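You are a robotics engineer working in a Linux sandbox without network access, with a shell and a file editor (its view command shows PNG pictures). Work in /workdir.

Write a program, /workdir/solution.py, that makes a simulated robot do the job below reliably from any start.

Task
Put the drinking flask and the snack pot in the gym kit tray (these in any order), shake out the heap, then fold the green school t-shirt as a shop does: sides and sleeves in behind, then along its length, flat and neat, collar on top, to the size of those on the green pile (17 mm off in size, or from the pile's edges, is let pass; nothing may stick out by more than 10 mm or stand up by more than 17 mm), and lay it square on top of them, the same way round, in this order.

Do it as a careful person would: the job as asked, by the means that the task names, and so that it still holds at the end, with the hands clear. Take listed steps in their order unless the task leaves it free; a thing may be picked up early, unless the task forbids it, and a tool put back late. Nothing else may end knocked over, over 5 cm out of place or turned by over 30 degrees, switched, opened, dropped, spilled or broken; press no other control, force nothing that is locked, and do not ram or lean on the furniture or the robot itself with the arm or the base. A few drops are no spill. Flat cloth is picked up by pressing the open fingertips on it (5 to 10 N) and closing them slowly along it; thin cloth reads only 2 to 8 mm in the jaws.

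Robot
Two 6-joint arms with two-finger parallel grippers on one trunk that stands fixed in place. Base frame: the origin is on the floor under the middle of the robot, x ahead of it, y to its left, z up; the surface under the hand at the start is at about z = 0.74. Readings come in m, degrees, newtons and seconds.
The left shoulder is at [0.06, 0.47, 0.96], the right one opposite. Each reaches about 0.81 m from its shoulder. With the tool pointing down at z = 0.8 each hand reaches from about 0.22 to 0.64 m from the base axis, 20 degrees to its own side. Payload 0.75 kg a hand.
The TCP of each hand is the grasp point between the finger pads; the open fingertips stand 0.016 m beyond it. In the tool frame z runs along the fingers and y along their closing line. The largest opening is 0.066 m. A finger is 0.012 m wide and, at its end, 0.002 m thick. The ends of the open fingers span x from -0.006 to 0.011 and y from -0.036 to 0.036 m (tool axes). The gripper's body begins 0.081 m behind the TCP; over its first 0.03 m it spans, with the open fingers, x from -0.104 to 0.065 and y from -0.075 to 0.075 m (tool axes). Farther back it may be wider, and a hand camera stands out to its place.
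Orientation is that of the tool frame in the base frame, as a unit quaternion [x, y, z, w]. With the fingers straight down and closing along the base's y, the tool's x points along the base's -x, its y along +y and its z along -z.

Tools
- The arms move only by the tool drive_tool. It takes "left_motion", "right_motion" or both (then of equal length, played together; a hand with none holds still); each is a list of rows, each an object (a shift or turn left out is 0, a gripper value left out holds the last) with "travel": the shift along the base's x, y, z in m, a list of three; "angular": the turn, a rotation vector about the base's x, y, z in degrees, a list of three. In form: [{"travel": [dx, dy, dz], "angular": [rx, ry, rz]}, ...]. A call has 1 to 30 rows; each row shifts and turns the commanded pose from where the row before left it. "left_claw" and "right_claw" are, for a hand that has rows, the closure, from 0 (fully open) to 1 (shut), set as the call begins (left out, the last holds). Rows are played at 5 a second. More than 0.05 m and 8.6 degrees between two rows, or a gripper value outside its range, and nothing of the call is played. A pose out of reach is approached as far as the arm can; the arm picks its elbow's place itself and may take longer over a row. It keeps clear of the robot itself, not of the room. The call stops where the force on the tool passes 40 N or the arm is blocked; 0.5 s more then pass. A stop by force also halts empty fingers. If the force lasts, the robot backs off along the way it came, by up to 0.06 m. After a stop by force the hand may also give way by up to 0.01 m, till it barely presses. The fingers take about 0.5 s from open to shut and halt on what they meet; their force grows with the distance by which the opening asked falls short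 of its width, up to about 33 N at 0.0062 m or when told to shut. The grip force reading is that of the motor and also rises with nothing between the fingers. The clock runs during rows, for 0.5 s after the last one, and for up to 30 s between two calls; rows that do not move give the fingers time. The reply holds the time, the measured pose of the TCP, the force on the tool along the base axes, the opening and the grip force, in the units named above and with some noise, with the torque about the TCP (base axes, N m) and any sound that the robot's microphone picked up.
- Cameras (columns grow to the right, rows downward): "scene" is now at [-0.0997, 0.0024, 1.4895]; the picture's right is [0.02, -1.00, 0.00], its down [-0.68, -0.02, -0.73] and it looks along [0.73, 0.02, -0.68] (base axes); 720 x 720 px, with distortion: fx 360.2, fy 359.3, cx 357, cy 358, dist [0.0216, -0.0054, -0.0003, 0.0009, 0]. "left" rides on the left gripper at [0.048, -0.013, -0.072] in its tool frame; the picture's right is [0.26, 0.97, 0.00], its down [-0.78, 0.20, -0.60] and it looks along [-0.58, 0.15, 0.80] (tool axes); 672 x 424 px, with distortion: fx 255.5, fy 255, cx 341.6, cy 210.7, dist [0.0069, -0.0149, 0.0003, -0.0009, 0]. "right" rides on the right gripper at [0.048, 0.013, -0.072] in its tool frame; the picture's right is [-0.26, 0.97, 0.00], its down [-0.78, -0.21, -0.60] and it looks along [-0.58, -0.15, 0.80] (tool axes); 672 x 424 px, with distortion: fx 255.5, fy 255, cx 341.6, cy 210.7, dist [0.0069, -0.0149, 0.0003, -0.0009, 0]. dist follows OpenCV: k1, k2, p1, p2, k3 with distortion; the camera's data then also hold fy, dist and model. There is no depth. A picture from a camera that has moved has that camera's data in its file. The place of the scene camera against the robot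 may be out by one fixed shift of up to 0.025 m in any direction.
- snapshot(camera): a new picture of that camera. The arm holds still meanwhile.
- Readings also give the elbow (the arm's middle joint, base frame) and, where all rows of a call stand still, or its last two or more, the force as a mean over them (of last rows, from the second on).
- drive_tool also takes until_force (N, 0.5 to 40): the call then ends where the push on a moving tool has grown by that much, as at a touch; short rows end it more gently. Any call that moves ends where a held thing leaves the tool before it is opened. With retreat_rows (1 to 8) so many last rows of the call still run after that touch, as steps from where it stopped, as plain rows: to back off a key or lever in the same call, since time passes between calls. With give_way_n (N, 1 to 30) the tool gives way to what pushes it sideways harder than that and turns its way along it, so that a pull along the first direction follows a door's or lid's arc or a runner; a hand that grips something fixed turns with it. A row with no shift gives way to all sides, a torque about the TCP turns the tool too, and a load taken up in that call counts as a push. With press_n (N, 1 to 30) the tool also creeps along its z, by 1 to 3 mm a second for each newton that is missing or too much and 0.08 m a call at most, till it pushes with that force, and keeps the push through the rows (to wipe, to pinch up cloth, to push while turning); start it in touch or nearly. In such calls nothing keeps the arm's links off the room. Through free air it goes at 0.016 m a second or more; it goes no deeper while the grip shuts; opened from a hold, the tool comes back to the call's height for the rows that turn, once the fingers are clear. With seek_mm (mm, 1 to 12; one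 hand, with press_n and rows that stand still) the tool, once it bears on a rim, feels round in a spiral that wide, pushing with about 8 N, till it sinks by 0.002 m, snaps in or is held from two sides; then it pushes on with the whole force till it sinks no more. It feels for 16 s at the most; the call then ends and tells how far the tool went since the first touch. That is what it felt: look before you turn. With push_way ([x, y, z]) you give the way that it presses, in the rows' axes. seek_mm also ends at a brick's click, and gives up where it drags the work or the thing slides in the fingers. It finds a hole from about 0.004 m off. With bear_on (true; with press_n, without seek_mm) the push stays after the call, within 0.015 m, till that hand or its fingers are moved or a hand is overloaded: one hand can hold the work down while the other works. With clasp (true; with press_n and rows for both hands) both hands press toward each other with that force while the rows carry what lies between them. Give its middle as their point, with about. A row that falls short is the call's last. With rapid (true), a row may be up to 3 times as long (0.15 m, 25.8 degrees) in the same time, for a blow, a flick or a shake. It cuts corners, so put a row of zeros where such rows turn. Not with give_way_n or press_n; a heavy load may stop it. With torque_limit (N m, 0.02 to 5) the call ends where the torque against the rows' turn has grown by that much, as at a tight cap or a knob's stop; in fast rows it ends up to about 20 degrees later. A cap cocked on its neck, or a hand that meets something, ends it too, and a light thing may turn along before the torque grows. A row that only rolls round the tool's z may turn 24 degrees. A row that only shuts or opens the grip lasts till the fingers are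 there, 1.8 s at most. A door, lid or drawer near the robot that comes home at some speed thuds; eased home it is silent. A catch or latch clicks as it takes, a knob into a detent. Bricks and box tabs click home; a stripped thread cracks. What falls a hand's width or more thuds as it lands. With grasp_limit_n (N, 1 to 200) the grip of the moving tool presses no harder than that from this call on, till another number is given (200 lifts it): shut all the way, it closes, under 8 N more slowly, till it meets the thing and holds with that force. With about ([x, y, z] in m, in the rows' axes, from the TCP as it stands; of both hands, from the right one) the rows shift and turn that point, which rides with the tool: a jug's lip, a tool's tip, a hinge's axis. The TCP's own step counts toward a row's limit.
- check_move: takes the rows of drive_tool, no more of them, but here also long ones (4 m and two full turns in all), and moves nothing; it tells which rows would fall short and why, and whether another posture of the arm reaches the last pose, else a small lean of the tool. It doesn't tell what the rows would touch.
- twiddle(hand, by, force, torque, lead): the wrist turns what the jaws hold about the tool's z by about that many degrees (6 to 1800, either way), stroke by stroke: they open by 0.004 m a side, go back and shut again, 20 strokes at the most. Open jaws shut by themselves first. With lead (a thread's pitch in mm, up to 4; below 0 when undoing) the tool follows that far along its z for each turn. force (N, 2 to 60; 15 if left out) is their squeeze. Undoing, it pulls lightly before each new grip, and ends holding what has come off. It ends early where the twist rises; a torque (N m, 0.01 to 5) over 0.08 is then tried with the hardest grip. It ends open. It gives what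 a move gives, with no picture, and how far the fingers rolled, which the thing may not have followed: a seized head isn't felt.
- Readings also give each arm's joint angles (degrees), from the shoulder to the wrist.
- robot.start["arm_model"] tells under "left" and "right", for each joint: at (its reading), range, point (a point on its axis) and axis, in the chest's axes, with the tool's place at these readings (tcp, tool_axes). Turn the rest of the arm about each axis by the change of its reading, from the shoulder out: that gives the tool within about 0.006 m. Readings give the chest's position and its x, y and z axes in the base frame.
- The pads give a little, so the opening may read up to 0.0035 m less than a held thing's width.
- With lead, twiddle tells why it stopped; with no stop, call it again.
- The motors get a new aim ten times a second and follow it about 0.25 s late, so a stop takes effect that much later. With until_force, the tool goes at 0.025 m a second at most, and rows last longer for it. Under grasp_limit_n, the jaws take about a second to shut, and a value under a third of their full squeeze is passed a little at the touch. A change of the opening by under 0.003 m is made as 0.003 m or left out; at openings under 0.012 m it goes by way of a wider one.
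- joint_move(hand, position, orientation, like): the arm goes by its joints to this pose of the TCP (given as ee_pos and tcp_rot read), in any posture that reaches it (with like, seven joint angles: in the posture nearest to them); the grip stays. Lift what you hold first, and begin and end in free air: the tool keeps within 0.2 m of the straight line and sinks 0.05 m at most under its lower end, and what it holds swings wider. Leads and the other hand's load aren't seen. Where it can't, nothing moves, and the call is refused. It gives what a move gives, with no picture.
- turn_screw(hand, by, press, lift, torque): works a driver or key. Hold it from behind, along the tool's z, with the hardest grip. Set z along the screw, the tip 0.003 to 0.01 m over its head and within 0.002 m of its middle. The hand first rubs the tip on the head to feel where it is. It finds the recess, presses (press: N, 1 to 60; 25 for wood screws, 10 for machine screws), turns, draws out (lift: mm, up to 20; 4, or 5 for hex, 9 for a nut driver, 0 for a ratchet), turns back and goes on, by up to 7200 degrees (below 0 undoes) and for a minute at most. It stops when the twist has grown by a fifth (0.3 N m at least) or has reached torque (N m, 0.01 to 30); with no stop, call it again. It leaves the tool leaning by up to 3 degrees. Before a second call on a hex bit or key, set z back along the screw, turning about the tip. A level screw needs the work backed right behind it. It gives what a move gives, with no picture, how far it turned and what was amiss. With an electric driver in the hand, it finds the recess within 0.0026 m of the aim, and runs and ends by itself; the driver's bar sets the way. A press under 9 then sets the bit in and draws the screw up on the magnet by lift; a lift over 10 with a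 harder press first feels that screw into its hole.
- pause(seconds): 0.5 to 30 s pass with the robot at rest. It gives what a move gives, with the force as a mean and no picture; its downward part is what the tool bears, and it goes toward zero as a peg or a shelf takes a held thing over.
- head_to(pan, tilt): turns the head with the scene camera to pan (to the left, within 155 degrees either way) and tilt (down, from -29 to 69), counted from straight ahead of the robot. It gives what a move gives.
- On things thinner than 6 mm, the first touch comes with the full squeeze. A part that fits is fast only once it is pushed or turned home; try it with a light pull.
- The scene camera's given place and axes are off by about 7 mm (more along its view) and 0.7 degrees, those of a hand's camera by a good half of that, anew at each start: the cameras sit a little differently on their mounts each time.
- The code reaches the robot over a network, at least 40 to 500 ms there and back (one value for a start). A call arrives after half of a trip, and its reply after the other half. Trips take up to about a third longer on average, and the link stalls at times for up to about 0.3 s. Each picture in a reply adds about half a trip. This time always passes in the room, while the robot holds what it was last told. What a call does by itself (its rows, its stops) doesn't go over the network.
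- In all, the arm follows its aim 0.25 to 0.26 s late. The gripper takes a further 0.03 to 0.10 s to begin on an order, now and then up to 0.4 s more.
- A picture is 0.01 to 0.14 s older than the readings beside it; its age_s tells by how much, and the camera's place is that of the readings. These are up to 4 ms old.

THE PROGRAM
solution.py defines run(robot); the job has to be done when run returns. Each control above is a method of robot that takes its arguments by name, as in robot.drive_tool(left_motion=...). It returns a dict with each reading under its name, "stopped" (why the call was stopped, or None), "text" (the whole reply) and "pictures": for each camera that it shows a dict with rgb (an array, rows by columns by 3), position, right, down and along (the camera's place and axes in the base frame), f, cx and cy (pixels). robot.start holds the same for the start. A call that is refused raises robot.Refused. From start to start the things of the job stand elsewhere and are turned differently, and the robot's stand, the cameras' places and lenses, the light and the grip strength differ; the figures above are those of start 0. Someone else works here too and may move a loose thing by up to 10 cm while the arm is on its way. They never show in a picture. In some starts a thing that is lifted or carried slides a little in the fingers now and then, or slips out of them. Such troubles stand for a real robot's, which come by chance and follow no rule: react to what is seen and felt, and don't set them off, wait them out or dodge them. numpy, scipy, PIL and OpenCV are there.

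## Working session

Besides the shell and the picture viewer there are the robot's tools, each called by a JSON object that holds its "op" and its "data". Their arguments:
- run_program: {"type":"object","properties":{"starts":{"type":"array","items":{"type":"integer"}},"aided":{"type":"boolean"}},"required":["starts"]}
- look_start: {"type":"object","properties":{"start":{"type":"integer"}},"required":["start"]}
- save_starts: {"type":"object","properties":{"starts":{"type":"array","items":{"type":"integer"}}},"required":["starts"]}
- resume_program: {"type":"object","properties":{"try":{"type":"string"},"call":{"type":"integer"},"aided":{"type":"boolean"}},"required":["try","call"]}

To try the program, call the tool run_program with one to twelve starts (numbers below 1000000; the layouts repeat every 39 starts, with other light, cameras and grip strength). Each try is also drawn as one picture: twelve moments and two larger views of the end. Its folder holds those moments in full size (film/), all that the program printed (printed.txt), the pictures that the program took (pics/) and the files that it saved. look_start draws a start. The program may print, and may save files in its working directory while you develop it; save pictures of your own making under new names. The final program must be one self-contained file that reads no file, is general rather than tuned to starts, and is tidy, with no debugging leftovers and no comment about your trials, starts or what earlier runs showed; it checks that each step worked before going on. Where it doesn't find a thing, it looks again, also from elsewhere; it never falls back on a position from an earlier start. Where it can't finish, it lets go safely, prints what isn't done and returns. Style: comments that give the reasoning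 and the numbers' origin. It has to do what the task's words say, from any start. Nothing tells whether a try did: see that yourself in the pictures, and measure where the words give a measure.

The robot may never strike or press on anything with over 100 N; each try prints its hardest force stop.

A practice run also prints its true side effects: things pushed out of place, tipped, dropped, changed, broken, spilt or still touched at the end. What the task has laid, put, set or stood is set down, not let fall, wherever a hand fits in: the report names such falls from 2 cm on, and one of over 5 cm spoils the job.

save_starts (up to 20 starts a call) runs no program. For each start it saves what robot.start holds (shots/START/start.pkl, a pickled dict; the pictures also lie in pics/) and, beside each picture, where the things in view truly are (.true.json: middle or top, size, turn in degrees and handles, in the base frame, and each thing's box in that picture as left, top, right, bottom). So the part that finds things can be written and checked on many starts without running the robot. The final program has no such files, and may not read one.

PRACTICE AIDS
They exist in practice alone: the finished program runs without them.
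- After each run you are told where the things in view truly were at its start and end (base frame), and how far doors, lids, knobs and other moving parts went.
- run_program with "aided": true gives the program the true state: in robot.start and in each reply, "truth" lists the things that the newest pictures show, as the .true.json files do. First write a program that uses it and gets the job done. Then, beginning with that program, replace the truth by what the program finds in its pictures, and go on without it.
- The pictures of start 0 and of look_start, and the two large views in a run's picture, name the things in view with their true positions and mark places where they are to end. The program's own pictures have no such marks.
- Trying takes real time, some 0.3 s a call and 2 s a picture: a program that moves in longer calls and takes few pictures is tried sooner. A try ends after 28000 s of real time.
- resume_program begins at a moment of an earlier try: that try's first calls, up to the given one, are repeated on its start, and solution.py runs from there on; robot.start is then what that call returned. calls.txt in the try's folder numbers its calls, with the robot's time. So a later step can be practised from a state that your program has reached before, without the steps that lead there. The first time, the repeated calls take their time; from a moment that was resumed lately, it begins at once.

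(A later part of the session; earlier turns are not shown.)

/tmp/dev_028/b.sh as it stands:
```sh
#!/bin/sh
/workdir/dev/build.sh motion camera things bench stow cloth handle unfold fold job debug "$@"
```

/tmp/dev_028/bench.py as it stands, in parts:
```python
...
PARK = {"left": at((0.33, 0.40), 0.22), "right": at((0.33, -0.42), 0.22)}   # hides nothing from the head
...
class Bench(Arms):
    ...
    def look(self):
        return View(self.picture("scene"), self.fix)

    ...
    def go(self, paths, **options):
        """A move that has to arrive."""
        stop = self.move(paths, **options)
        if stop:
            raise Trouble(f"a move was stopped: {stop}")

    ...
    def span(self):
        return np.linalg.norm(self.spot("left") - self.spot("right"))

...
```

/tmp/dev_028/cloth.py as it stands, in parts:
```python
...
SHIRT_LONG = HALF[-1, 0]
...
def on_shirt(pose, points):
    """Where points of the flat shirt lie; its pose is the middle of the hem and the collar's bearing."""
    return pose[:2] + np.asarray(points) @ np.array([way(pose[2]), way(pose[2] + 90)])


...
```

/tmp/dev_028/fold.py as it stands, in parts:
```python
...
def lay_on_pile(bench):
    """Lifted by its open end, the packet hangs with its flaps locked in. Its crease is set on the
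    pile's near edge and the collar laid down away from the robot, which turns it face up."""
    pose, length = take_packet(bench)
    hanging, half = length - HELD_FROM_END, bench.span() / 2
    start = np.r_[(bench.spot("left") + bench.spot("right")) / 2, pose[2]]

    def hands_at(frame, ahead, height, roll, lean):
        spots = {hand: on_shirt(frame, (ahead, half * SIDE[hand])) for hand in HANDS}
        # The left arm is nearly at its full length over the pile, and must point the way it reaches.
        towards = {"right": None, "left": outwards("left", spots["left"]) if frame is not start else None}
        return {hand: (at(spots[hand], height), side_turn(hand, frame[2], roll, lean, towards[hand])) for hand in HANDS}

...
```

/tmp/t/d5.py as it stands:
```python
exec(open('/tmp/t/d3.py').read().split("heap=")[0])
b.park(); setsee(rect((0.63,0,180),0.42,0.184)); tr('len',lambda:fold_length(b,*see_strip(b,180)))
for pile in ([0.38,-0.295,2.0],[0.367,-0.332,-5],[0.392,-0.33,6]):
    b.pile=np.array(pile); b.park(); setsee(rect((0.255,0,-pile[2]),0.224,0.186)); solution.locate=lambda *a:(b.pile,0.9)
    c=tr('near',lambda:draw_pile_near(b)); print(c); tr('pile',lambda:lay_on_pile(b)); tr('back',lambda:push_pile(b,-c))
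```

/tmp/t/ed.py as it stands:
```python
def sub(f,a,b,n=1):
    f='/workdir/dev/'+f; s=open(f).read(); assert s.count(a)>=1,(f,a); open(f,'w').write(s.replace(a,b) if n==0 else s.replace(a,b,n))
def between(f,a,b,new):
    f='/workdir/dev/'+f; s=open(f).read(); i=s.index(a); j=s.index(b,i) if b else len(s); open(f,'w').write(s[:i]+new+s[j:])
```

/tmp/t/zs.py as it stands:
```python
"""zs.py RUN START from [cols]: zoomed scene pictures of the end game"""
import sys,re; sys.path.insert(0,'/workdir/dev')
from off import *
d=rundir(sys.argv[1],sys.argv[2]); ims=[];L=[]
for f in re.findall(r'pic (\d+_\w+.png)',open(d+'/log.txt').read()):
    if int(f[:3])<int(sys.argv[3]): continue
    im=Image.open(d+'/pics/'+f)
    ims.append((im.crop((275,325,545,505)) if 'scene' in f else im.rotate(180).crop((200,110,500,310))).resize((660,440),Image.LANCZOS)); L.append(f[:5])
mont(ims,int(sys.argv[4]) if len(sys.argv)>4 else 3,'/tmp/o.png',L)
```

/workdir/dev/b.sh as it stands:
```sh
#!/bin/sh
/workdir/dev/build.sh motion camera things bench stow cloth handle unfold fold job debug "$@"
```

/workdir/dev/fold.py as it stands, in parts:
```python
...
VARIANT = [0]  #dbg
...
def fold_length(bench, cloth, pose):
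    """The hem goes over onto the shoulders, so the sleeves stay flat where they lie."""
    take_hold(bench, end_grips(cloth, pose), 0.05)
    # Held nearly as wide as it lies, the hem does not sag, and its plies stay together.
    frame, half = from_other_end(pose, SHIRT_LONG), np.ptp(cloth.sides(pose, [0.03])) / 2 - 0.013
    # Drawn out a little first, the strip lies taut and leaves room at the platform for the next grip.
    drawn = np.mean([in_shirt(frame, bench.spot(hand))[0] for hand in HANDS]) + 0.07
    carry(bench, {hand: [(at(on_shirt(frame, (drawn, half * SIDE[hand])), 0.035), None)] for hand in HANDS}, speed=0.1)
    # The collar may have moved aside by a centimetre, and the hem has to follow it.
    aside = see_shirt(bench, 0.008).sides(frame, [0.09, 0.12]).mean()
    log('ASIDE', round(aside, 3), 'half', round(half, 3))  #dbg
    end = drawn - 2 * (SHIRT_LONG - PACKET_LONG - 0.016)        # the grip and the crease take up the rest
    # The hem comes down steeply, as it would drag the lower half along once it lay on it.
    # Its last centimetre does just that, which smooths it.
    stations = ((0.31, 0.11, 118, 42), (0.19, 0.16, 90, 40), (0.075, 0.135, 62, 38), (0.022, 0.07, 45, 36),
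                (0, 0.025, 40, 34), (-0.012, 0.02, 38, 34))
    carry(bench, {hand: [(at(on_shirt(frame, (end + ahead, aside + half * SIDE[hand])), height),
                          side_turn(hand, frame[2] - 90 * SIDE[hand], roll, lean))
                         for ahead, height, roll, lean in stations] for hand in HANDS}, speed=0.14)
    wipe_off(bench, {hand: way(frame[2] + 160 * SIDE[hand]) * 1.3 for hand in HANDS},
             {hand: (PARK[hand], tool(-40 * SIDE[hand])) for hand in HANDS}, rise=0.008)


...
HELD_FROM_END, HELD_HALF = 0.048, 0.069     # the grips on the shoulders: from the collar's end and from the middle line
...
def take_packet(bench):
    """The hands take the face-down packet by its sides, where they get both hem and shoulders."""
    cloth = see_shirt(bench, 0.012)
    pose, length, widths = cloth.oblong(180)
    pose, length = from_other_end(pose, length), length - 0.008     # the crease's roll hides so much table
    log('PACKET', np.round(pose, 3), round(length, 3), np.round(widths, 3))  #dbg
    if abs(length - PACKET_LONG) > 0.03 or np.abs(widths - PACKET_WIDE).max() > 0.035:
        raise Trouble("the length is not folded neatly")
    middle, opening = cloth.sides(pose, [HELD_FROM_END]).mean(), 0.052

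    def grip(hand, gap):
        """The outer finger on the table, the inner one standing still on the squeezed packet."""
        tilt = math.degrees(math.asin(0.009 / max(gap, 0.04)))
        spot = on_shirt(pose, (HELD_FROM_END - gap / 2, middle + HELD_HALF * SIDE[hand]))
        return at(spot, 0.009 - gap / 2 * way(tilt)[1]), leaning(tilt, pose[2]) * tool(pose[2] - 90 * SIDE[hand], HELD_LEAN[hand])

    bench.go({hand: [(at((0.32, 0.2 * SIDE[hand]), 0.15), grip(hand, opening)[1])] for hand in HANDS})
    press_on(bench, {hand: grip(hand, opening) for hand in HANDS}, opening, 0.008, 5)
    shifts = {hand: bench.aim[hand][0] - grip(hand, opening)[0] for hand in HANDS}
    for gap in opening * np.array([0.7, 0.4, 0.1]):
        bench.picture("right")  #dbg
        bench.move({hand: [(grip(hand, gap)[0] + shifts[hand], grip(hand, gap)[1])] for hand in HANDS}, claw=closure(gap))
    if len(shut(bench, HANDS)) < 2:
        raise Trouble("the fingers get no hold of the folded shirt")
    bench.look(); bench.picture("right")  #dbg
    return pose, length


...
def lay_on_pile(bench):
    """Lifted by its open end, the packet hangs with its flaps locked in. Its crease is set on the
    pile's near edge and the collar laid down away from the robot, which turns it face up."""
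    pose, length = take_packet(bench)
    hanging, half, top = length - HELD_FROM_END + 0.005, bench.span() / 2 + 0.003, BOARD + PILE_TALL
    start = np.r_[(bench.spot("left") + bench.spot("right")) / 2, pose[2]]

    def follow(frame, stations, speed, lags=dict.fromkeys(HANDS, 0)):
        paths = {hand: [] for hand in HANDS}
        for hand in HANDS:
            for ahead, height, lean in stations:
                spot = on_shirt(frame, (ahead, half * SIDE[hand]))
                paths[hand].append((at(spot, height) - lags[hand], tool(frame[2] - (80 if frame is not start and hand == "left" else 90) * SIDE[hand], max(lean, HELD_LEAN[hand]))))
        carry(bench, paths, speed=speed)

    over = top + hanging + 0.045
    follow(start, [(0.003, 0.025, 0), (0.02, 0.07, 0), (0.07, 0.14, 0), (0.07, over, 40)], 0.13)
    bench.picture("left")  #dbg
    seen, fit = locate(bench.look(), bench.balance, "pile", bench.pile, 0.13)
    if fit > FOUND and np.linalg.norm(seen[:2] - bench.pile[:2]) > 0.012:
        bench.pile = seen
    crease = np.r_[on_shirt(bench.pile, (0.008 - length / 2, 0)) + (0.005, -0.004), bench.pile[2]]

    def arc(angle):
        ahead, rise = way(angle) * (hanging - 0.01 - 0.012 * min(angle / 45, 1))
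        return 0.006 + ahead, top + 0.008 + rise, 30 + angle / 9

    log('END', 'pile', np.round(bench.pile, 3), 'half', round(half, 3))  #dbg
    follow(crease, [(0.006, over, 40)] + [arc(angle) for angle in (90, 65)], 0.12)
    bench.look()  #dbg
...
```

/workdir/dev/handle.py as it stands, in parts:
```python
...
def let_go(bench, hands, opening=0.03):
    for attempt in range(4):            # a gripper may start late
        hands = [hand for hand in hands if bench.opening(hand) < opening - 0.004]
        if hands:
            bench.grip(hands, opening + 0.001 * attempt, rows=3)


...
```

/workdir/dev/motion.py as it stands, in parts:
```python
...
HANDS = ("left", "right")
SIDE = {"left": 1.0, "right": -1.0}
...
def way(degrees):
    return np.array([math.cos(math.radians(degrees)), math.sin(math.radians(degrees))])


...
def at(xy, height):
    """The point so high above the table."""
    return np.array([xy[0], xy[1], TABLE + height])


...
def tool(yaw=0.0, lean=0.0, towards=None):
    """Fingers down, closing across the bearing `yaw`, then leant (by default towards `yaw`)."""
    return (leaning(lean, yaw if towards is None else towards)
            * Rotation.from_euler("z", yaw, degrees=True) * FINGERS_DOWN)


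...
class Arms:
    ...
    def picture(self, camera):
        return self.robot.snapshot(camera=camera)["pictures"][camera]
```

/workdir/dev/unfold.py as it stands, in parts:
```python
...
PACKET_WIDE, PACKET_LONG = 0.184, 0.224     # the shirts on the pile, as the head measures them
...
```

```bash
cd /workdir; tail -n +8 runs/040_start46/log.txt | cut -c1-270; python3 /tmp/t/zs.py 040 46 140 4
```

```text
[  46|184.6] grip         L [0.614 0.076 0.746] e=[ 0 -4  5] l=27 F=[-15   9   8] w=2.4 R [ 0.609 -0.075  0.75 ] e=[-4  6  6] l=26 F=[-8 -4  7] w=3.7
[  61|186.0] fold_length  L [0.68  0.08  0.768] e=[-3  2 -7] l=44 F=[-11   6   4] w=2.4 R [ 0.675 -0.08   0.771] e=[-5 -1 -4] l=42 F=[0 1 4] w=3.7
  pic 136_scene.png [[0.709, 0.04, 0.775], [0.687, -0.059, 0.783], [0.376, 0.057, 0.753], [0.374, -0.034, 0.758]] [0.285, 0.017, 0.742] open 0.54 top 0.789
ASIDE 0.01 half 0.078
[ 117|191.1] fold_length  L [0.313 0.097 0.765] e=[2 2 5] l=33 F=[ 3 -1  4] w=2.4 R [ 0.307 -0.064  0.765] e=[-1 -3  5] l=34 F=[3 0 4] w=3.7
[ 124|192.3] grip         L [0.312 0.098 0.762] e=[0 2 3] l=33 F=[-1  2  4] w=16.3 R [ 0.305 -0.065  0.762] e=[-3 -3  3] l=34 F=[-3 -2  4] w=15.6
[ 134|196.1] wipe_off     L [0.328 0.399 0.96 ] e=[-2 -1  0] l=2 F=[-6  0 -3] w=16.3 R [ 0.324 -0.42   0.96 ] e=[-6  0  0] l=1 F=[-6 -1 -2] w=15.6
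  pic 141_scene.png [[0.276, 0.073, 0.747], [0.27, -0.055, 0.745], [0.363, 0.056, 0.752], [0.36, -0.036, 0.754]] [0.274, 0.016, 0.742] open 0.29 top 0.779
  locate pile [ 0.37  -0.285 -0.038] q=0.62 err [-8. 11.]
[ 140|199.7] push_pile    R [ 0.371 -0.411  0.759] e=[ 1 -3  4] l=26 F=[ 2 -1  4] w=65.6
[ 143|202.3] press        R [ 0.371 -0.411  0.75 ] e=[ 0 -2 -5] l=26 F=[-2 -2 10] w=64.9
GROUND [ 0.371 -0.411  0.75 ] 0.02
[ 149|205.7] push_pile    R [ 0.368 -0.33   0.761] e=[-2 -7  1] l=26 F=[-5 -4  6] w=65.6
PUSHED [-0.002 -0.007  0.001]
[ 152|208.7] push_pile    R [ 0.33  -0.518  0.952] e=[ 0  2 -8] l=2 F=[ 1  0 -5] w=65.6
  pic 147_scene.png [[0.276, 0.073, 0.747], [0.27, -0.055, 0.745], [0.363, 0.056, 0.752], [0.36, -0.036, 0.754]] [0.274, 0.016, 0.742] open 0.29 top 0.779
  locate pile [ 0.364 -0.224  1.948] q=0.66 err [-6.  8.]
NEAR shirt [0.383, 0.011, 0.752] [[0.272, -0.085, 0.757], [0.473, -0.087, 0.749], [0.482, 0.102, 0.749], [0.279, 0.104, 0.758]] 0.779
NEAR pile [([0.37, -0.232, 0.777], -87.0), ([0.382, -0.232, 0.756], -90.0)]
  pic 148_scene.png [[0.276, 0.073, 0.747], [0.27, -0.055, 0.745], [0.363, 0.056, 0.752], [0.36, -0.036, 0.754]] [0.274, 0.016, 0.742] open 0.29 top 0.779
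PACKET [ 0.257  0.02  -1.478] 0.22 [0.202 0.206 0.207 0.21  0.21  0.208 0.201]
[ 161|211.4] take_packet  L [0.318 0.203 0.893] e=[-2  3  3] l=25 F=[-3  1  4] w=16.3 R [ 0.314 -0.202  0.888] e=[-6 -2 -2] l=26 F=[-4 -4  1] w=65.6
[ 164|213.7] press_on     L [0.281 0.087 0.779] e=[0 1 1] l=25 F=[-3  4  3] w=52.4 R [ 0.278 -0.056  0.776] e=[ 1 -5 -2] l=26 F=[2 2 5] w=51.7
[ 172|214.8] press_on     L [0.28  0.09  0.755] e=[-1  4  1] l=22 F=[-4  6  4] w=52.4 R [ 0.275 -0.055  0.754] e=[-2 -8 -4] l=24 F=[-3 -8  4] w=51.7
[ 182|216.3] press        L [0.28  0.089 0.746] e=[-1  3 -9] l=22 F=[-4 11 16] w=52.7 R [ 0.275 -0.055  0.749] e=[-1 -8 -9] l=24 F=[ -6 -14  17] w=52.0
  pic 153_right.png
[ 195|217.8] take_packet  L [0.287 0.086 0.744] e=[-2  1  2] l=21 F=[-5  6  7] w=37.1 R [ 0.282 -0.052  0.749] e=[-2 -5  4] l=24 F=[-4 -7  6] w=36.0
  pic 155_right.png
[ 212|219.1] take_packet  L [0.294 0.085 0.746] e=[-2  0  2] l=21 F=[-5  6  6] w=19.0 R [ 0.287 -0.05   0.75 ] e=[-5 -3  3] l=24 F=[-5 -7  6] w=19.0
  pic 157_right.png
[ 231|221.0] take_packet  L [0.303 0.085 0.748] e=[0 0 0] l=22 F=[-1 -1  0] w=5.8 R [ 0.295 -0.049  0.751] e=[0 0 0] l=25 F=[-2 -2  2] w=5.8 stopped in row 1 (right hand): the held thing left the tool; the commanded pose is now the measured one
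[ 243|222.2] grip         L [0.303 0.085 0.748] e=[0 0 1] l=22 F=[ 2 -3  2] w=3.4 R [ 0.295 -0.049  0.752] e=[0 0 1] l=24 F=[-2 -2  2] w=5.8
  pic 161_scene.png [[0.298, 0.07, 0.755], [0.292, -0.052, 0.744], [0.366, 0.055, 0.752], [0.36, -0.037, 0.754]] [0.281, 0.018, 0.746] open 0.27 top 0.775
  pic 162_right.png
[ 274|225.8] lay_on_pile  L [0.373 0.084 0.997] e=[  2  -2 -13] l=39 F=[ 1 -1 -6] w=3.1 R [ 0.368 -0.053  0.996] e=[  1   2 -14] l=39 F=[ 1  2 -6] w=5.8
  pic 164_left.png
  pic 165_scene.png [[0.371, 0.075, 1.004], [0.364, -0.054, 0.988], [0.366, 0.056, 0.894], [0.378, -0.033, 0.881]] [0.346, 0.019, 0.984] open 0.09 top 1.007
  locate pile [ 0.365 -0.224  1.789] q=0.66 err [-5.  8.]
END pile [ 0.364 -0.224  1.948] half 0.07
[ 309|230.4] lay_on_pile  L [ 0.339 -0.16   0.93 ] e=[ 3 -1 -7] l=37 F=[-9 17 -4] w=3.1 R [ 0.336 -0.295  0.936] e=[-5  4  0] l=38 F=[-7 -2  0] w=5.8
  pic 167_scene.png [[0.336, -0.173, 0.941], [0.33, -0.293, 0.929], [0.296, -0.197, 0.831], [0.32, -0.261, 0.81]] [0.306, -0.226, 0.908] open 0.17 top 0.948
[ 325|232.3] lay_on_pile  L [ 0.422 -0.156  0.852] e=[ 1  0 -4] l=41 F=[-8 12  2] w=3.1 R [ 0.422 -0.292  0.858] e=[-3  4  2] l=33 F=[-8 -2  2] w=4.1
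[ 338|233.9] lay_on_pile  L [ 0.436 -0.156  0.812] e=[ 1 -1  0] l=43 F=[ 3 -4  3] w=3.1 R [ 0.439 -0.296  0.811] e=[-6  4  5] l=31 F=[-7 -1  2] w=4.1
  pic 170_scene.png [[0.432, -0.168, 0.823], [0.433, -0.292, 0.805], [0.338, -0.197, 0.802], [0.337, -0.265, 0.793]] [0.428, -0.223, 0.793] open 0.28 top 0.833
[ 352|235.2] grip         L [ 0.436 -0.155  0.807] e=[ 1  0 -4] l=43 F=[-2  2  3] w=16.0 R [ 0.441 -0.296  0.809] e=[-4  4  5] l=31 F=[-7 -2  4] w=16.3
[ 363|238.0] wipe_off     L [0.38  0.058 0.878] e=[  0  -2 -12] l=34 F=[10 -8 -3] w=16.0 R [ 0.331 -0.511  0.964] e=[1 9 4] l=0 F=[ 8 -1  0] w=16.3
  pic 173_scene.png [[0.455, -0.161, 0.804], [0.47, -0.285, 0.803], [0.337, -0.196, 0.802], [0.337, -0.265, 0.793]] [0.428, -0.222, 0.793] open 0.31 top 0.831
  pic 174_left.png
LAID shirt [0.346, -0.232, 0.801] [[0.253, -0.148, 0.813], [0.266, -0.338, 0.793], [0.488, -0.314, 0.786], [0.452, -0.114, 0.784]] 0.831
LAID pile [([0.37, -0.232, 0.777], -87.0), ([0.382, -0.232, 0.756], -90.0)]
```

View /tmp/o.png

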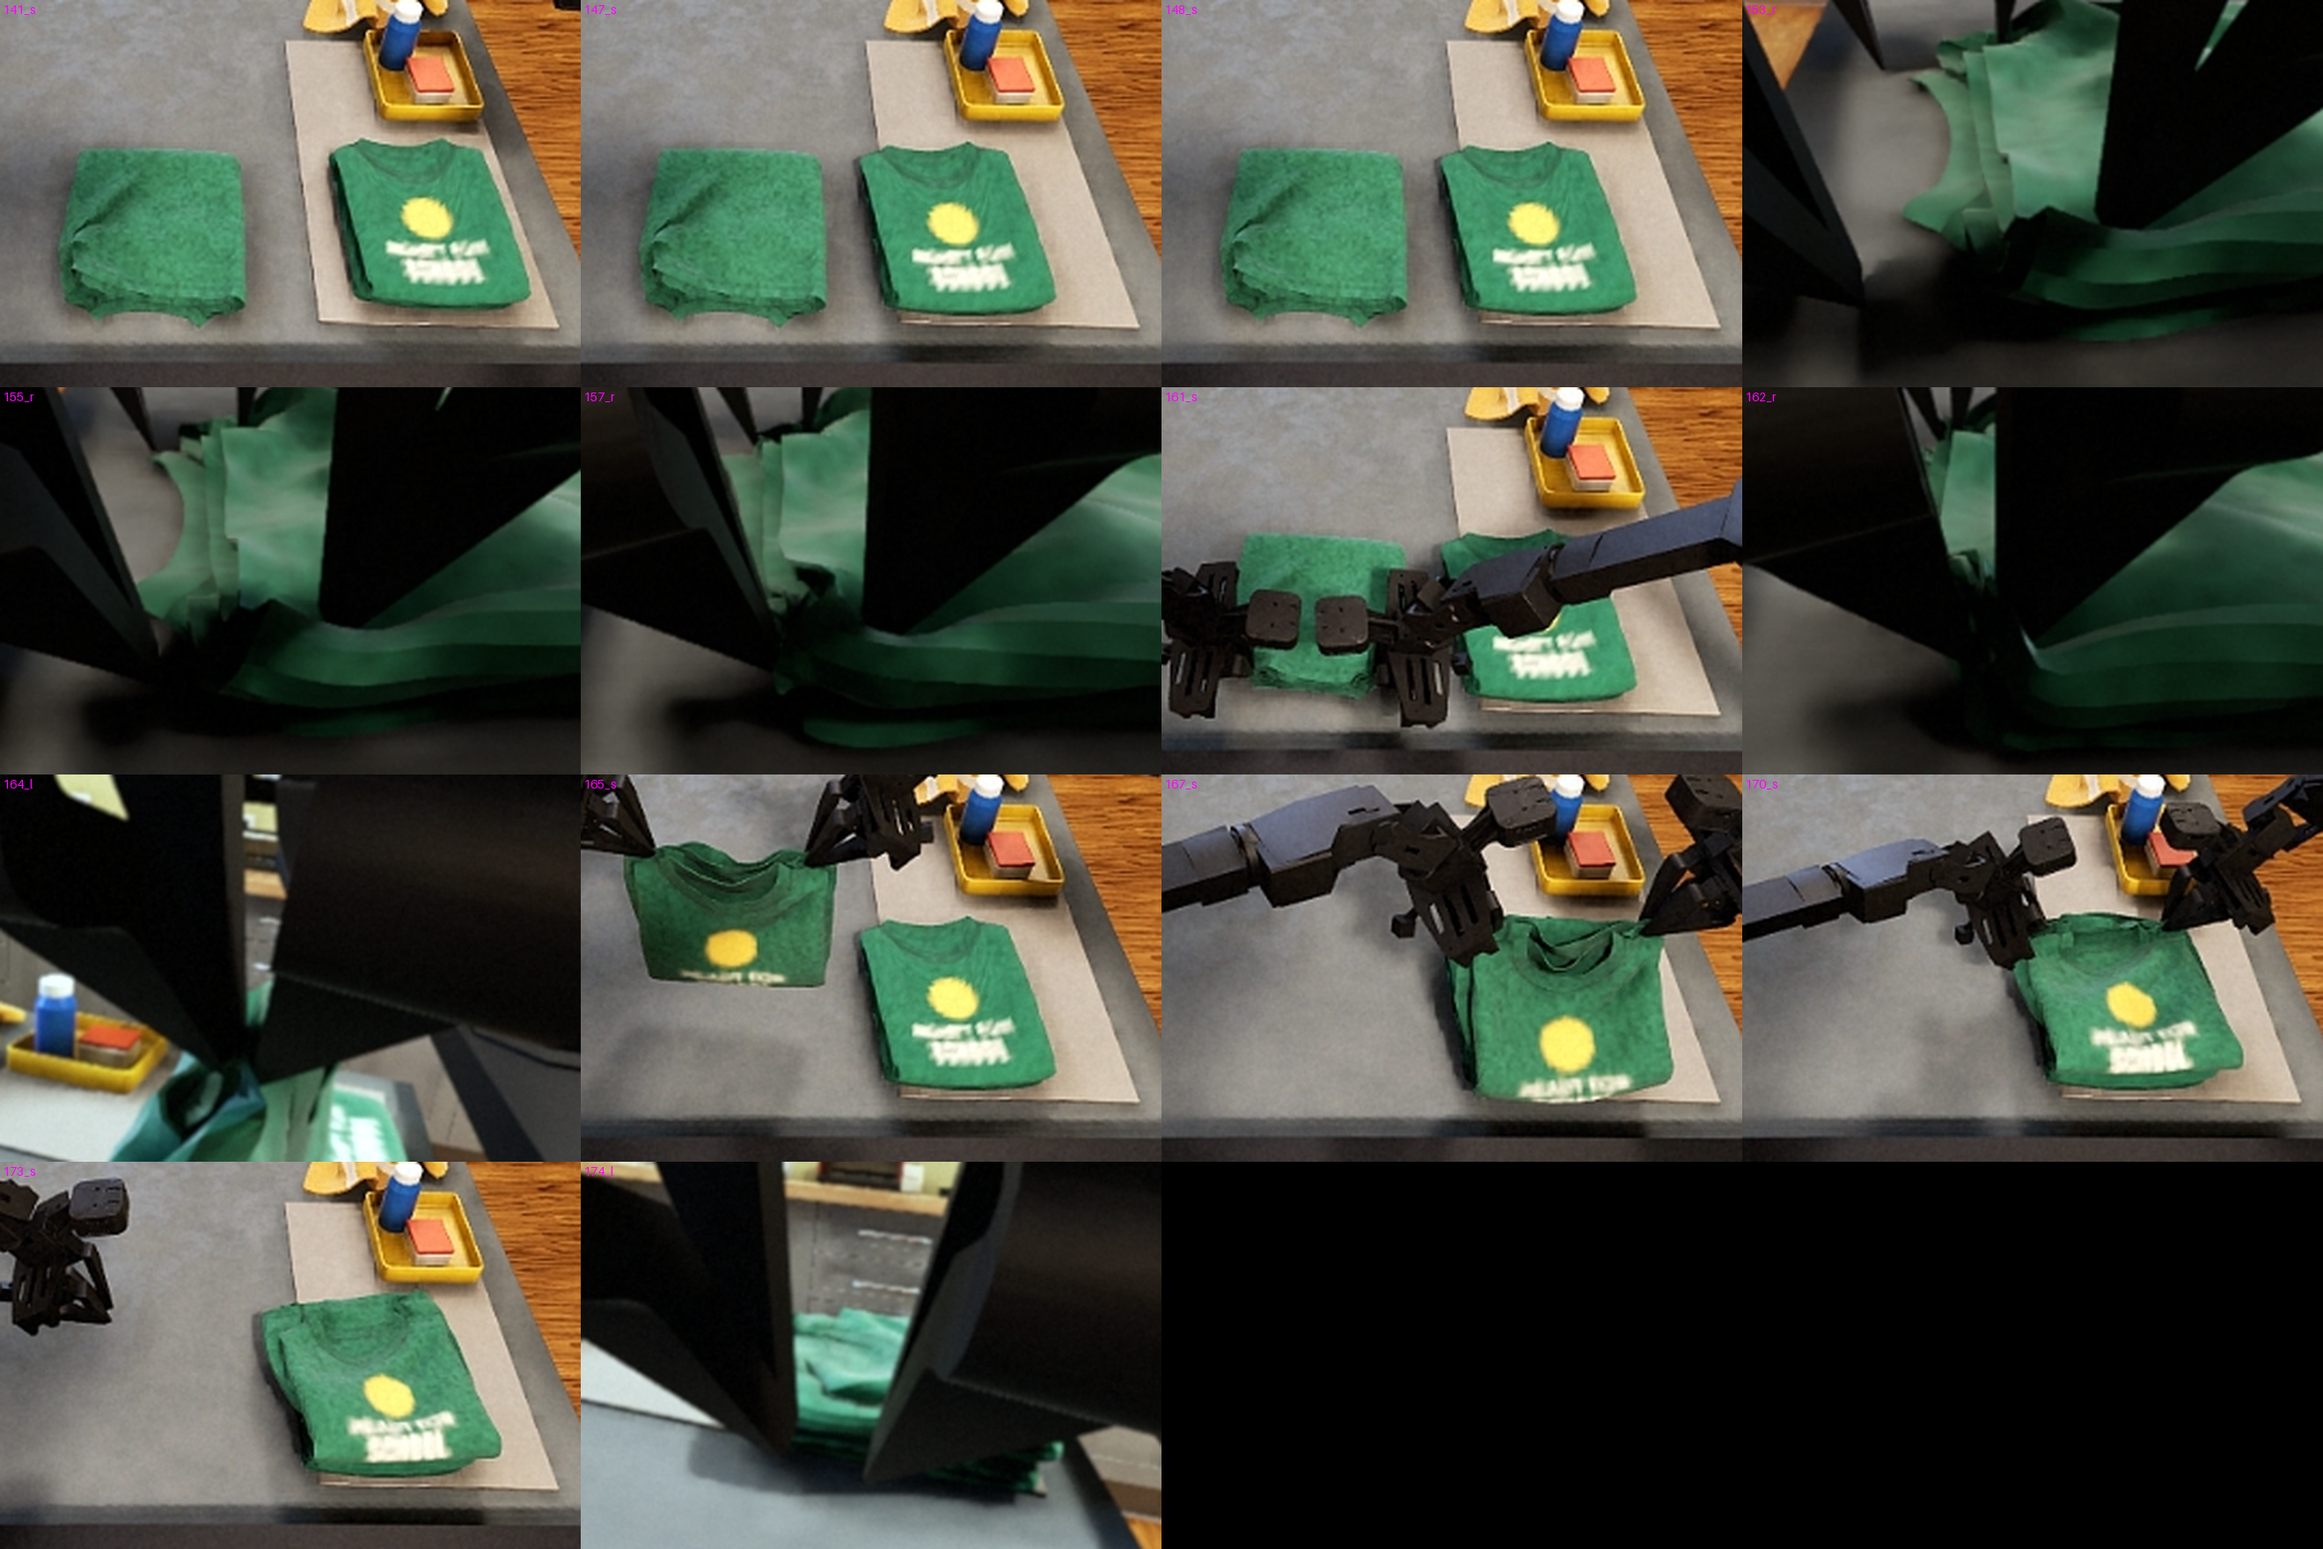

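```bash
cd /workdir/dev; cp fold.py /tmp/fold_040.py; cp /tmp/fold_038.py fold.py; cat > /tmp/t/e41.py <<'E'
exec(open('/tmp/t/ed.py').read())
F='fold.py'
sub(F,'HELD_FROM_END, HELD_HALF = 0.056, 0.06','HELD_FROM_END, HELD_HALF = 0.074, 0.07')
sub(F,'[0.03])) / 2 - 0.013','[0.03])) / 2 - 0.024')
sub(F,'(SHIRT_LONG - PACKET_LONG - 0.016)','(SHIRT_LONG - PACKET_LONG - 0.028)')
sub(F,'[(0.048, 0.040, 0.004), (0.054, 0.050, 0.025)][VARIANT[0]]','0.048, 0.045, 0.0')
sub(F,'''        bench.picture("right")  #dbg
''','')
sub(F,'bench.span() / 2 + 0.003','bench.span() / 2 + 0.011')
sub(F,'length - HELD_FROM_END, bench','length - HELD_FROM_END - 0.002, bench')
sub(F,'''spot = on_shirt(frame, (ahead, half * SIDE[hand]))
                # Nearly''','''spot = on_shirt(frame, (ahead, (half - 0.011 * max(1 - roll / 70, 0)) * SIDE[hand]))
                # Nearly''')
sub(F,'(0.008 - length / 2, 0)), bench.pile[2]]','(0.008 - length / 2, 0)) + (0.005, -0.004), bench.pile[2]]')
between(F,'    let_go(bench, HANDS, 0.028)',None,'''    let_go(bench, HANDS, 0.015)
    outs = {hand: bench.aim[hand][0] + np.r_[way(bench.pile[2] + 90 * SIDE[hand]) * 0.04, 0.015] for hand in HANDS}
    bench.go({hand: [(out, None), (out + (0, 0.03 * SIDE[hand], 0.07), None)] for hand, out in outs.items()}, speed=0.1)
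    bench.go({"left": [(at((0.38, 0.06), 0.13), tool(-90, 35))], "right": [(PARK["right"] + (0, -0.1, 0), tool(0))]}, claw=0)
    bench.look(); bench.picture("left")  #dbg
''')
E
python3 /tmp/t/e41.py; ./b.sh e1; cd /workdir; sed -i 's/0.255,0,-pile/0.235,0,-pile/' /tmp/t/d5.py; python3 /tmp/t/d5.py 2>&1 | tail -30; sed -n 22,44p /tmp/t/dry.log | cut -c1-170
```

```text
ok len
ok near
0.04472350015330323
ok pile
ok back
ok near
0.08497893846932225
ok pile
ok back
ok near
0.0801686192043945
ok pile
ok back
[   0| 39.8] push_pile    R [ 0.33  -0.52   0.962] e=[0 0 2] l=0 F=[0 0 0] w=66.0 
  pic ?
PACKET [ 0.234  0.    -1.817] 0.219 [0.19  0.189 0.188 0.188 0.189 0.187 0.188]
[   0| 43.6] take_packet  L [0.32  0.2   0.896] e=[0 0 6] l=12 F=[0 0 1] w=66.0 R [ 0.32  -0.2    0.892] e=[0 0 2] l=12 F=[0 0 0] w=66.0 
[   0| 46.6] press_on     L [0.31  0.07  0.784] e=[0 0 6] l=13 F=[0 0 1] w=48.0 R [ 0.306 -0.075  0.78 ] e=[0 0 2] l=13 F=[0 0 0] w=48.0 
[   0| 48.0] press_on     L [0.31  0.07  0.756] e=[0 0 6] l=13 F=[0 0 1] w=48.0 R [ 0.306 -0.075  0.756] e=[0 0 2] l=13 F=[0 0 0] w=48.0 
[   0| 49.8] press        L [0.31  0.07  0.756] e=[0 0 6] l=13 F=[0 0 1] w=48.0 R [ 0.306 -0.075  0.756] e=[0 0 2] l=13 F=[0 0 0] w=48.0 
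[   0| 50.8] take_packet  L [0.31  0.063 0.756] e=[0 0 3] l=19 F=[0 0 1] w=34.6 R [ 0.306 -0.068  0.756] e=[0 0 3] l=19 F=[0 0 0] w=34.6 
[   0| 51.8] take_packet  L [0.31  0.056 0.757] e=[0 0 3] l=24 F=[0 0 1] w=21.6 R [ 0.306 -0.062  0.757] e=[0 0 3] l=24 F=[0 0 0] w=21.6 
[   0| 52.8] take_packet  L [0.31 0.05 0.76] e=[0 0 3] l=24 F=[0 0 1] w=7.2 R [ 0.307 -0.055  0.76 ] e=[0 0 3] l=24 F=[0 0 0] w=7.2 
[   0| 53.8] take_packet  L [0.31  0.046 0.762] e=[0 0 3] l=24 F=[0 0 1] w=3.0 R [ 0.307 -0.052  0.762] e=[0 0 3] l=24 F=[0 0 0] w=3.0 
[   0| 55.2] grip         L [0.31  0.046 0.76 ] e=[0 0 3] l=24 F=[0 0 1] w=3.0 R [ 0.307 -0.052  0.76 ] e=[0 0 3] l=24 F=[0 0 0] w=3.0 
  pic ?
  pic ?
[   0| 58.8] lay_on_pile  L [0.38  0.055 0.979] e=[0 0 3] l=50 F=[0 0 1] w=3.0 R [ 0.376 -0.065  0.979] e=[0 0 3] l=50 F=[0 0 0] w=3.0 
  pic ?
  pic ?
END pile [ 0.378 -0.25   2.   ] half 0.06
[   0| 64.6] lay_on_pile  L [ 0.408 -0.193  0.849] e=[0 0 3] l=55 F=[0 0 1] w=3.0 R [ 0.412 -0.313  0.849] e=[0 0 3] l=55 F=[0 0 0] w=3.0 
[   0| 66.2] lay_on_pile  L [ 0.42  -0.193  0.812] e=[0 0 3] l=55 F=[0 0 1] w=3.0 R [ 0.425 -0.313  0.812] e=[0 0 3] l=55 F=[0 0 0] w=3.0 
  pic ?
[   0| 67.6] grip         L [ 0.42  -0.193  0.811] e=[0 0 3] l=55 F=[0 0 1] w=15.0 R [ 0.425 -0.313  0.811] e=[0 0 3] l=55 F=[0 0 0] w=15.0 
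[   0| 69.8] lay_on_pile  L [ 0.419 -0.123  0.896] e=[0 0 3] l=53 F=[0 0 1] w=15.0 R [ 0.426 -0.383  0.896] e=[0 0 3] l=55 F=[0 0 0] w=15.0 
```

{"op": "resume_program", "data": {"try": "028_start46", "call": 101, "aided": true}}

```text
start 46: the program ran to its end; ended at 242 s after 39 calls; force stops 0; side effects: none; picture: runs/041_start46/film.png
truly, at the start (base frame, m): drinking flask middle [0.66, -0.222, 0.797], turned -91.0 degrees; gym tray top [0.615, -0.348, 0.75], turned -91.0 degrees; snack pot middle [0.572, -0.22, 0.762], turned -91.0 degrees; green school t-shirt middle [0.46, 0.163, 0.774], its own corners (two of the hem, then the upper outer ends) [[0.467, 0.207, 0.741], [0.487, 0.157, 0.742], [0.469, 0.047, 0.741], [0.402, 0.203, 0.741]], the middle of its top edge [0.459, 0.133, 0.796], 18% lying open; folded green t-shirt middle [0.378, -0.295, 0.777], turned -90.0 degrees; folded green t-shirt middle [0.388, -0.293, 0.756], turned -93.0 degrees; pile board middle [0.478, -0.293, 0.743], turned -91.0 degrees; gym kit tray middle [0.615, -0.348, 0.761], turned -91.0 degrees
truly, at the end (base frame, m): drinking flask middle [0.649, -0.321, 0.801], turned -91.0 degrees; gym tray top [0.614, -0.348, 0.75], turned -91.0 degrees; snack pot middle [0.596, -0.353, 0.766], turned -88.0 degrees; green school t-shirt middle [0.386, -0.336, 0.788], its own corners (two of the hem, then the upper outer ends) [[0.456, -0.282, 0.789], [0.48, -0.415, 0.753], [0.419, -0.307, 0.807], [0.405, -0.367, 0.771]], the middle of its top edge [0.488, -0.33, 0.767], 28% lying open; folded green t-shirt middle [0.374, -0.259, 0.777], turned -87.0 degrees; folded green t-shirt middle [0.386, -0.26, 0.756], turned -91.0 degrees; pile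 board middle [0.478, -0.293, 0.743], turned -91.0 degrees; gym kit tray middle [0.614, -0.348, 0.761], turned -91.0 degrees
```

```bash
cd /workdir; tail -n +8 runs/041_start46/log.txt | cut -c1-270; python3 /tmp/t/zs.py 041 46 138 3
```

```text
[  49|184.2] grip         L [0.613 0.075 0.746] e=[-2 -4  5] l=26 F=[-6  3  8] w=2.7 R [ 0.611 -0.075  0.75 ] e=[-3  6  5] l=26 F=[-2 -1  9] w=3.4
[  60|185.7] fold_length  L [0.66  0.07  0.769] e=[-3  3 -6] l=39 F=[-18  10   4] w=2.7 R [ 0.654 -0.068  0.768] e=[-6 -1 -7] l=39 F=[0 1 4] w=3.4
  pic 135_scene.png [[0.692, 0.036, 0.777], [0.666, -0.045, 0.779], [0.356, 0.051, 0.753], [0.354, -0.04, 0.758]] [0.265, 0.011, 0.742] open 0.53 top 0.79
ASIDE 0.004 half 0.067
[  93|190.6] fold_length  L [0.317 0.08  0.766] e=[2 2 6] l=33 F=[ 2 -1  4] w=2.7 R [ 0.312 -0.059  0.761] e=[-1 -3  1] l=34 F=[2 0 5] w=2.7
[ 100|191.8] grip         L [0.316 0.081 0.763] e=[0 3 4] l=33 F=[0 1 4] w=15.6 R [ 0.31  -0.06   0.759] e=[-3 -3  0] l=34 F=[0 0 4] w=15.6
[ 110|195.6] wipe_off     L [0.329 0.4   0.96 ] e=[-1  0  0] l=2 F=[-5  0 -4] w=15.6 R [ 0.324 -0.421  0.957] e=[-6 -1 -3] l=1 F=[-6 -1 -2] w=15.6
  pic 140_scene.png [[0.277, 0.056, 0.76], [0.268, -0.052, 0.75], [0.338, 0.05, 0.751], [0.332, -0.042, 0.756]] [0.248, 0.013, 0.742] open 0.29 top 0.794
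  locate pile [ 0.37  -0.285 -0.044] q=0.62 err [-8. 11.]
[ 117|199.2] push_pile    R [ 0.37  -0.411  0.755] e=[ 0 -3  0] l=26 F=[2 1 4] w=65.6
[ 121|201.8] press        R [ 0.37  -0.411  0.75 ] e=[ 0 -3 -5] l=26 F=[-2 -1  7] w=64.9
GROUND [ 0.37  -0.411  0.75 ] 0.02
[ 126|204.6] push_pile    R [ 0.371 -0.359  0.762] e=[ 1 -8  2] l=26 F=[-2 -4  5] w=65.6
PUSHED [ 0.001 -0.008  0.002]
[ 130|207.8] push_pile    R [ 0.329 -0.521  0.954] e=[-1 -1 -6] l=2 F=[ 2 -2 -6] w=65.6
  pic 146_scene.png [[0.277, 0.056, 0.76], [0.268, -0.052, 0.75], [0.338, 0.05, 0.751], [0.332, -0.042, 0.756]] [0.248, 0.013, 0.742] open 0.29 top 0.794
  locate pile [ 0.369 -0.252  0.928] q=0.64 err [-5.  7.]
NEAR shirt [0.368, 0.002, 0.752] [[0.248, -0.084, 0.748], [0.45, -0.101, 0.759], [0.472, 0.087, 0.749], [0.265, 0.103, 0.744]] 0.794
NEAR pile [([0.374, -0.259, 0.777], -87.0), ([0.386, -0.26, 0.756], -91.0)]
  pic 147_scene.png [[0.277, 0.056, 0.76], [0.268, -0.052, 0.75], [0.338, 0.05, 0.751], [0.332, -0.042, 0.756]] [0.248, 0.013, 0.742] open 0.29 top 0.794
PACKET [ 0.231  0.016 -4.146] 0.237 [0.198 0.198 0.197 0.195 0.193 0.188 0.19 ]
[ 142|211.0] take_packet  L [0.318 0.206 0.891] e=[-2  6  1] l=11 F=[-6  5  0] w=15.6 R [ 0.317 -0.208  0.889] e=[-3 -8 -1] l=12 F=[-5 -4  0] w=65.6
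[ 147|214.0] press_on     L [0.311 0.086 0.783] e=[1 3 5] l=11 F=[ 1 -2  4] w=47.6 R [ 0.3   -0.067  0.782] e=[ 0 -5  4] l=12 F=[1 1 5] w=47.6
[ 157|215.2] press_on     L [0.309 0.084 0.755] e=[0 4 4] l=11 F=[-1  2  4] w=47.6 R [ 0.299 -0.066  0.751] e=[-1 -9  0] l=12 F=[-3 -4  4] w=47.6
[ 173|216.7] press        L [0.309 0.083 0.744] e=[ 0  3 -6] l=11 F=[-3  5  9] w=47.9 R [ 0.299 -0.065  0.745] e=[ 0 -8 -6] l=12 F=[-4 -8 15] w=48.6
[ 186|218.0] take_packet  L [0.309 0.072 0.745] e=[ 0 -1  4] l=17 F=[ 2 -3  6] w=34.3 R [ 0.302 -0.061  0.746] e=[  2 -12   4] l=17 F=[ -4 -10  23] w=35.4
[ 196|219.2] take_packet  L [0.308 0.068 0.744] e=[0 0 0] l=22 F=[ 0 -2  3] w=20.7 R [ 0.301 -0.046  0.746] e=[0 0 0] l=23 F=[-1 -1  1] w=21.1 stopped in row 1 (right hand): the held thing left the tool; the commanded pose is now the measured one
[ 210|220.5] take_packet  L [0.31  0.061 0.747] e=[3 1 2] l=24 F=[ 2 -1  3] w=9.5 R [ 0.302 -0.037  0.75 ] e=[ 1 -1  4] l=24 F=[-5 -7  7] w=9.2
[ 225|221.8] take_packet  L [0.309 0.059 0.747] e=[2 2 1] l=24 F=[-1  4  3] w=7.5 R [ 0.303 -0.035  0.751] e=[ 2 -2  3] l=24 F=[-5 -8  5] w=8.2
[ 237|223.0] grip         L [0.31  0.058 0.748] e=[2 1 2] l=24 F=[2 1 5] w=7.5 R [ 0.303 -0.035  0.75 ] e=[ 2 -1  4] l=24 F=[-3 -7  6] w=8.2
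  pic 158_scene.png [[0.278, 0.044, 0.746], [0.27, -0.032, 0.755], [0.342, 0.038, 0.748], [0.333, -0.026, 0.754]] [0.251, 0.016, 0.742] open 0.24 top 0.794
  pic 159_right.png
[ 286|226.8] lay_on_pile  L [0.376 0.06  0.981] e=[ -4  -4 -13] l=48 F=[ 0 -2 -6] w=7.1 R [ 0.368 -0.047  0.982] e=[ -4   4 -12] l=48 F=[ 1  3 -6] w=7.8
  pic 161_left.png
  pic 162_scene.png [[0.388, 0.04, 0.985], [0.374, -0.03, 1.004], [0.378, 0.045, 0.945], [0.382, -0.027, 0.945]] [0.324, 0.016, 1.0] open 0.09 top 1.028
  locate pile [ 0.369 -0.251  1.129] q=0.64 err [-5.  8.]
END pile [ 0.369 -0.252  0.928] half 0.058
[ 360|232.7] lay_on_pile  L [ 0.404 -0.198  0.844] e=[-3  0 -8] l=53 F=[-10  18   1] w=6.8 R [ 0.405 -0.31   0.855] e=[-3  3  3] l=54 F=[-6  0  3] w=7.5
[ 378|234.2] lay_on_pile  L [ 0.42  -0.198  0.816] e=[-4 -1 -6] l=53 F=[-11  20   2] w=6.8 R [ 0.422 -0.311  0.816] e=[-4  4  5] l=54 F=[-7  1  4] w=7.5
  pic 165_scene.png [[0.423, -0.2, 0.804], [0.45, -0.312, 0.814], [0.385, -0.225, 0.802], [0.384, -0.292, 0.794]] [0.456, -0.244, 0.791] open 0.24 top 0.846
[ 396|236.0] grip         L [ 0.422 -0.197  0.814] e=[-2  0 -7] l=53 F=[-6  9  4] w=15.0 R [ 0.423 -0.313  0.813] e=[-3  2  3] l=54 F=[-5  0  2] w=13.3
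[ 414|238.0] lay_on_pile  L [ 0.424 -0.129  0.885] e=[  1  -2 -21] l=52 F=[ 10 -16  -4] w=15.0 R [ 0.424 -0.381  0.89 ] e=[-3  4 -5] l=55 F=[ 1  0 -6] w=13.3
[ 428|241.4] lay_on_pile  L [0.382 0.058 0.862] e=[ 2 -2 -8] l=33 F=[ 9 -9 -5] w=65.6 R [ 0.335 -0.518  0.962] e=[5 2 2] l=1 F=[ 8 -2 -1] w=66.0
  pic 169_scene.png [[0.456, -0.282, 0.789], [0.48, -0.415, 0.753], [0.419, -0.307, 0.807], [0.405, -0.367, 0.771]] [0.488, -0.33, 0.767] open 0.28 top 0.823
  pic 170_left.png
LAID shirt [0.386, -0.336, 0.788] [[0.3, -0.425, 0.769], [0.479, -0.439, 0.742], [0.494, -0.256, 0.799], [0.29, -0.241, 0.801]] 0.823
LAID pile [([0.374, -0.259, 0.777], -87.0), ([0.386, -0.26, 0.756], -91.0)]
```

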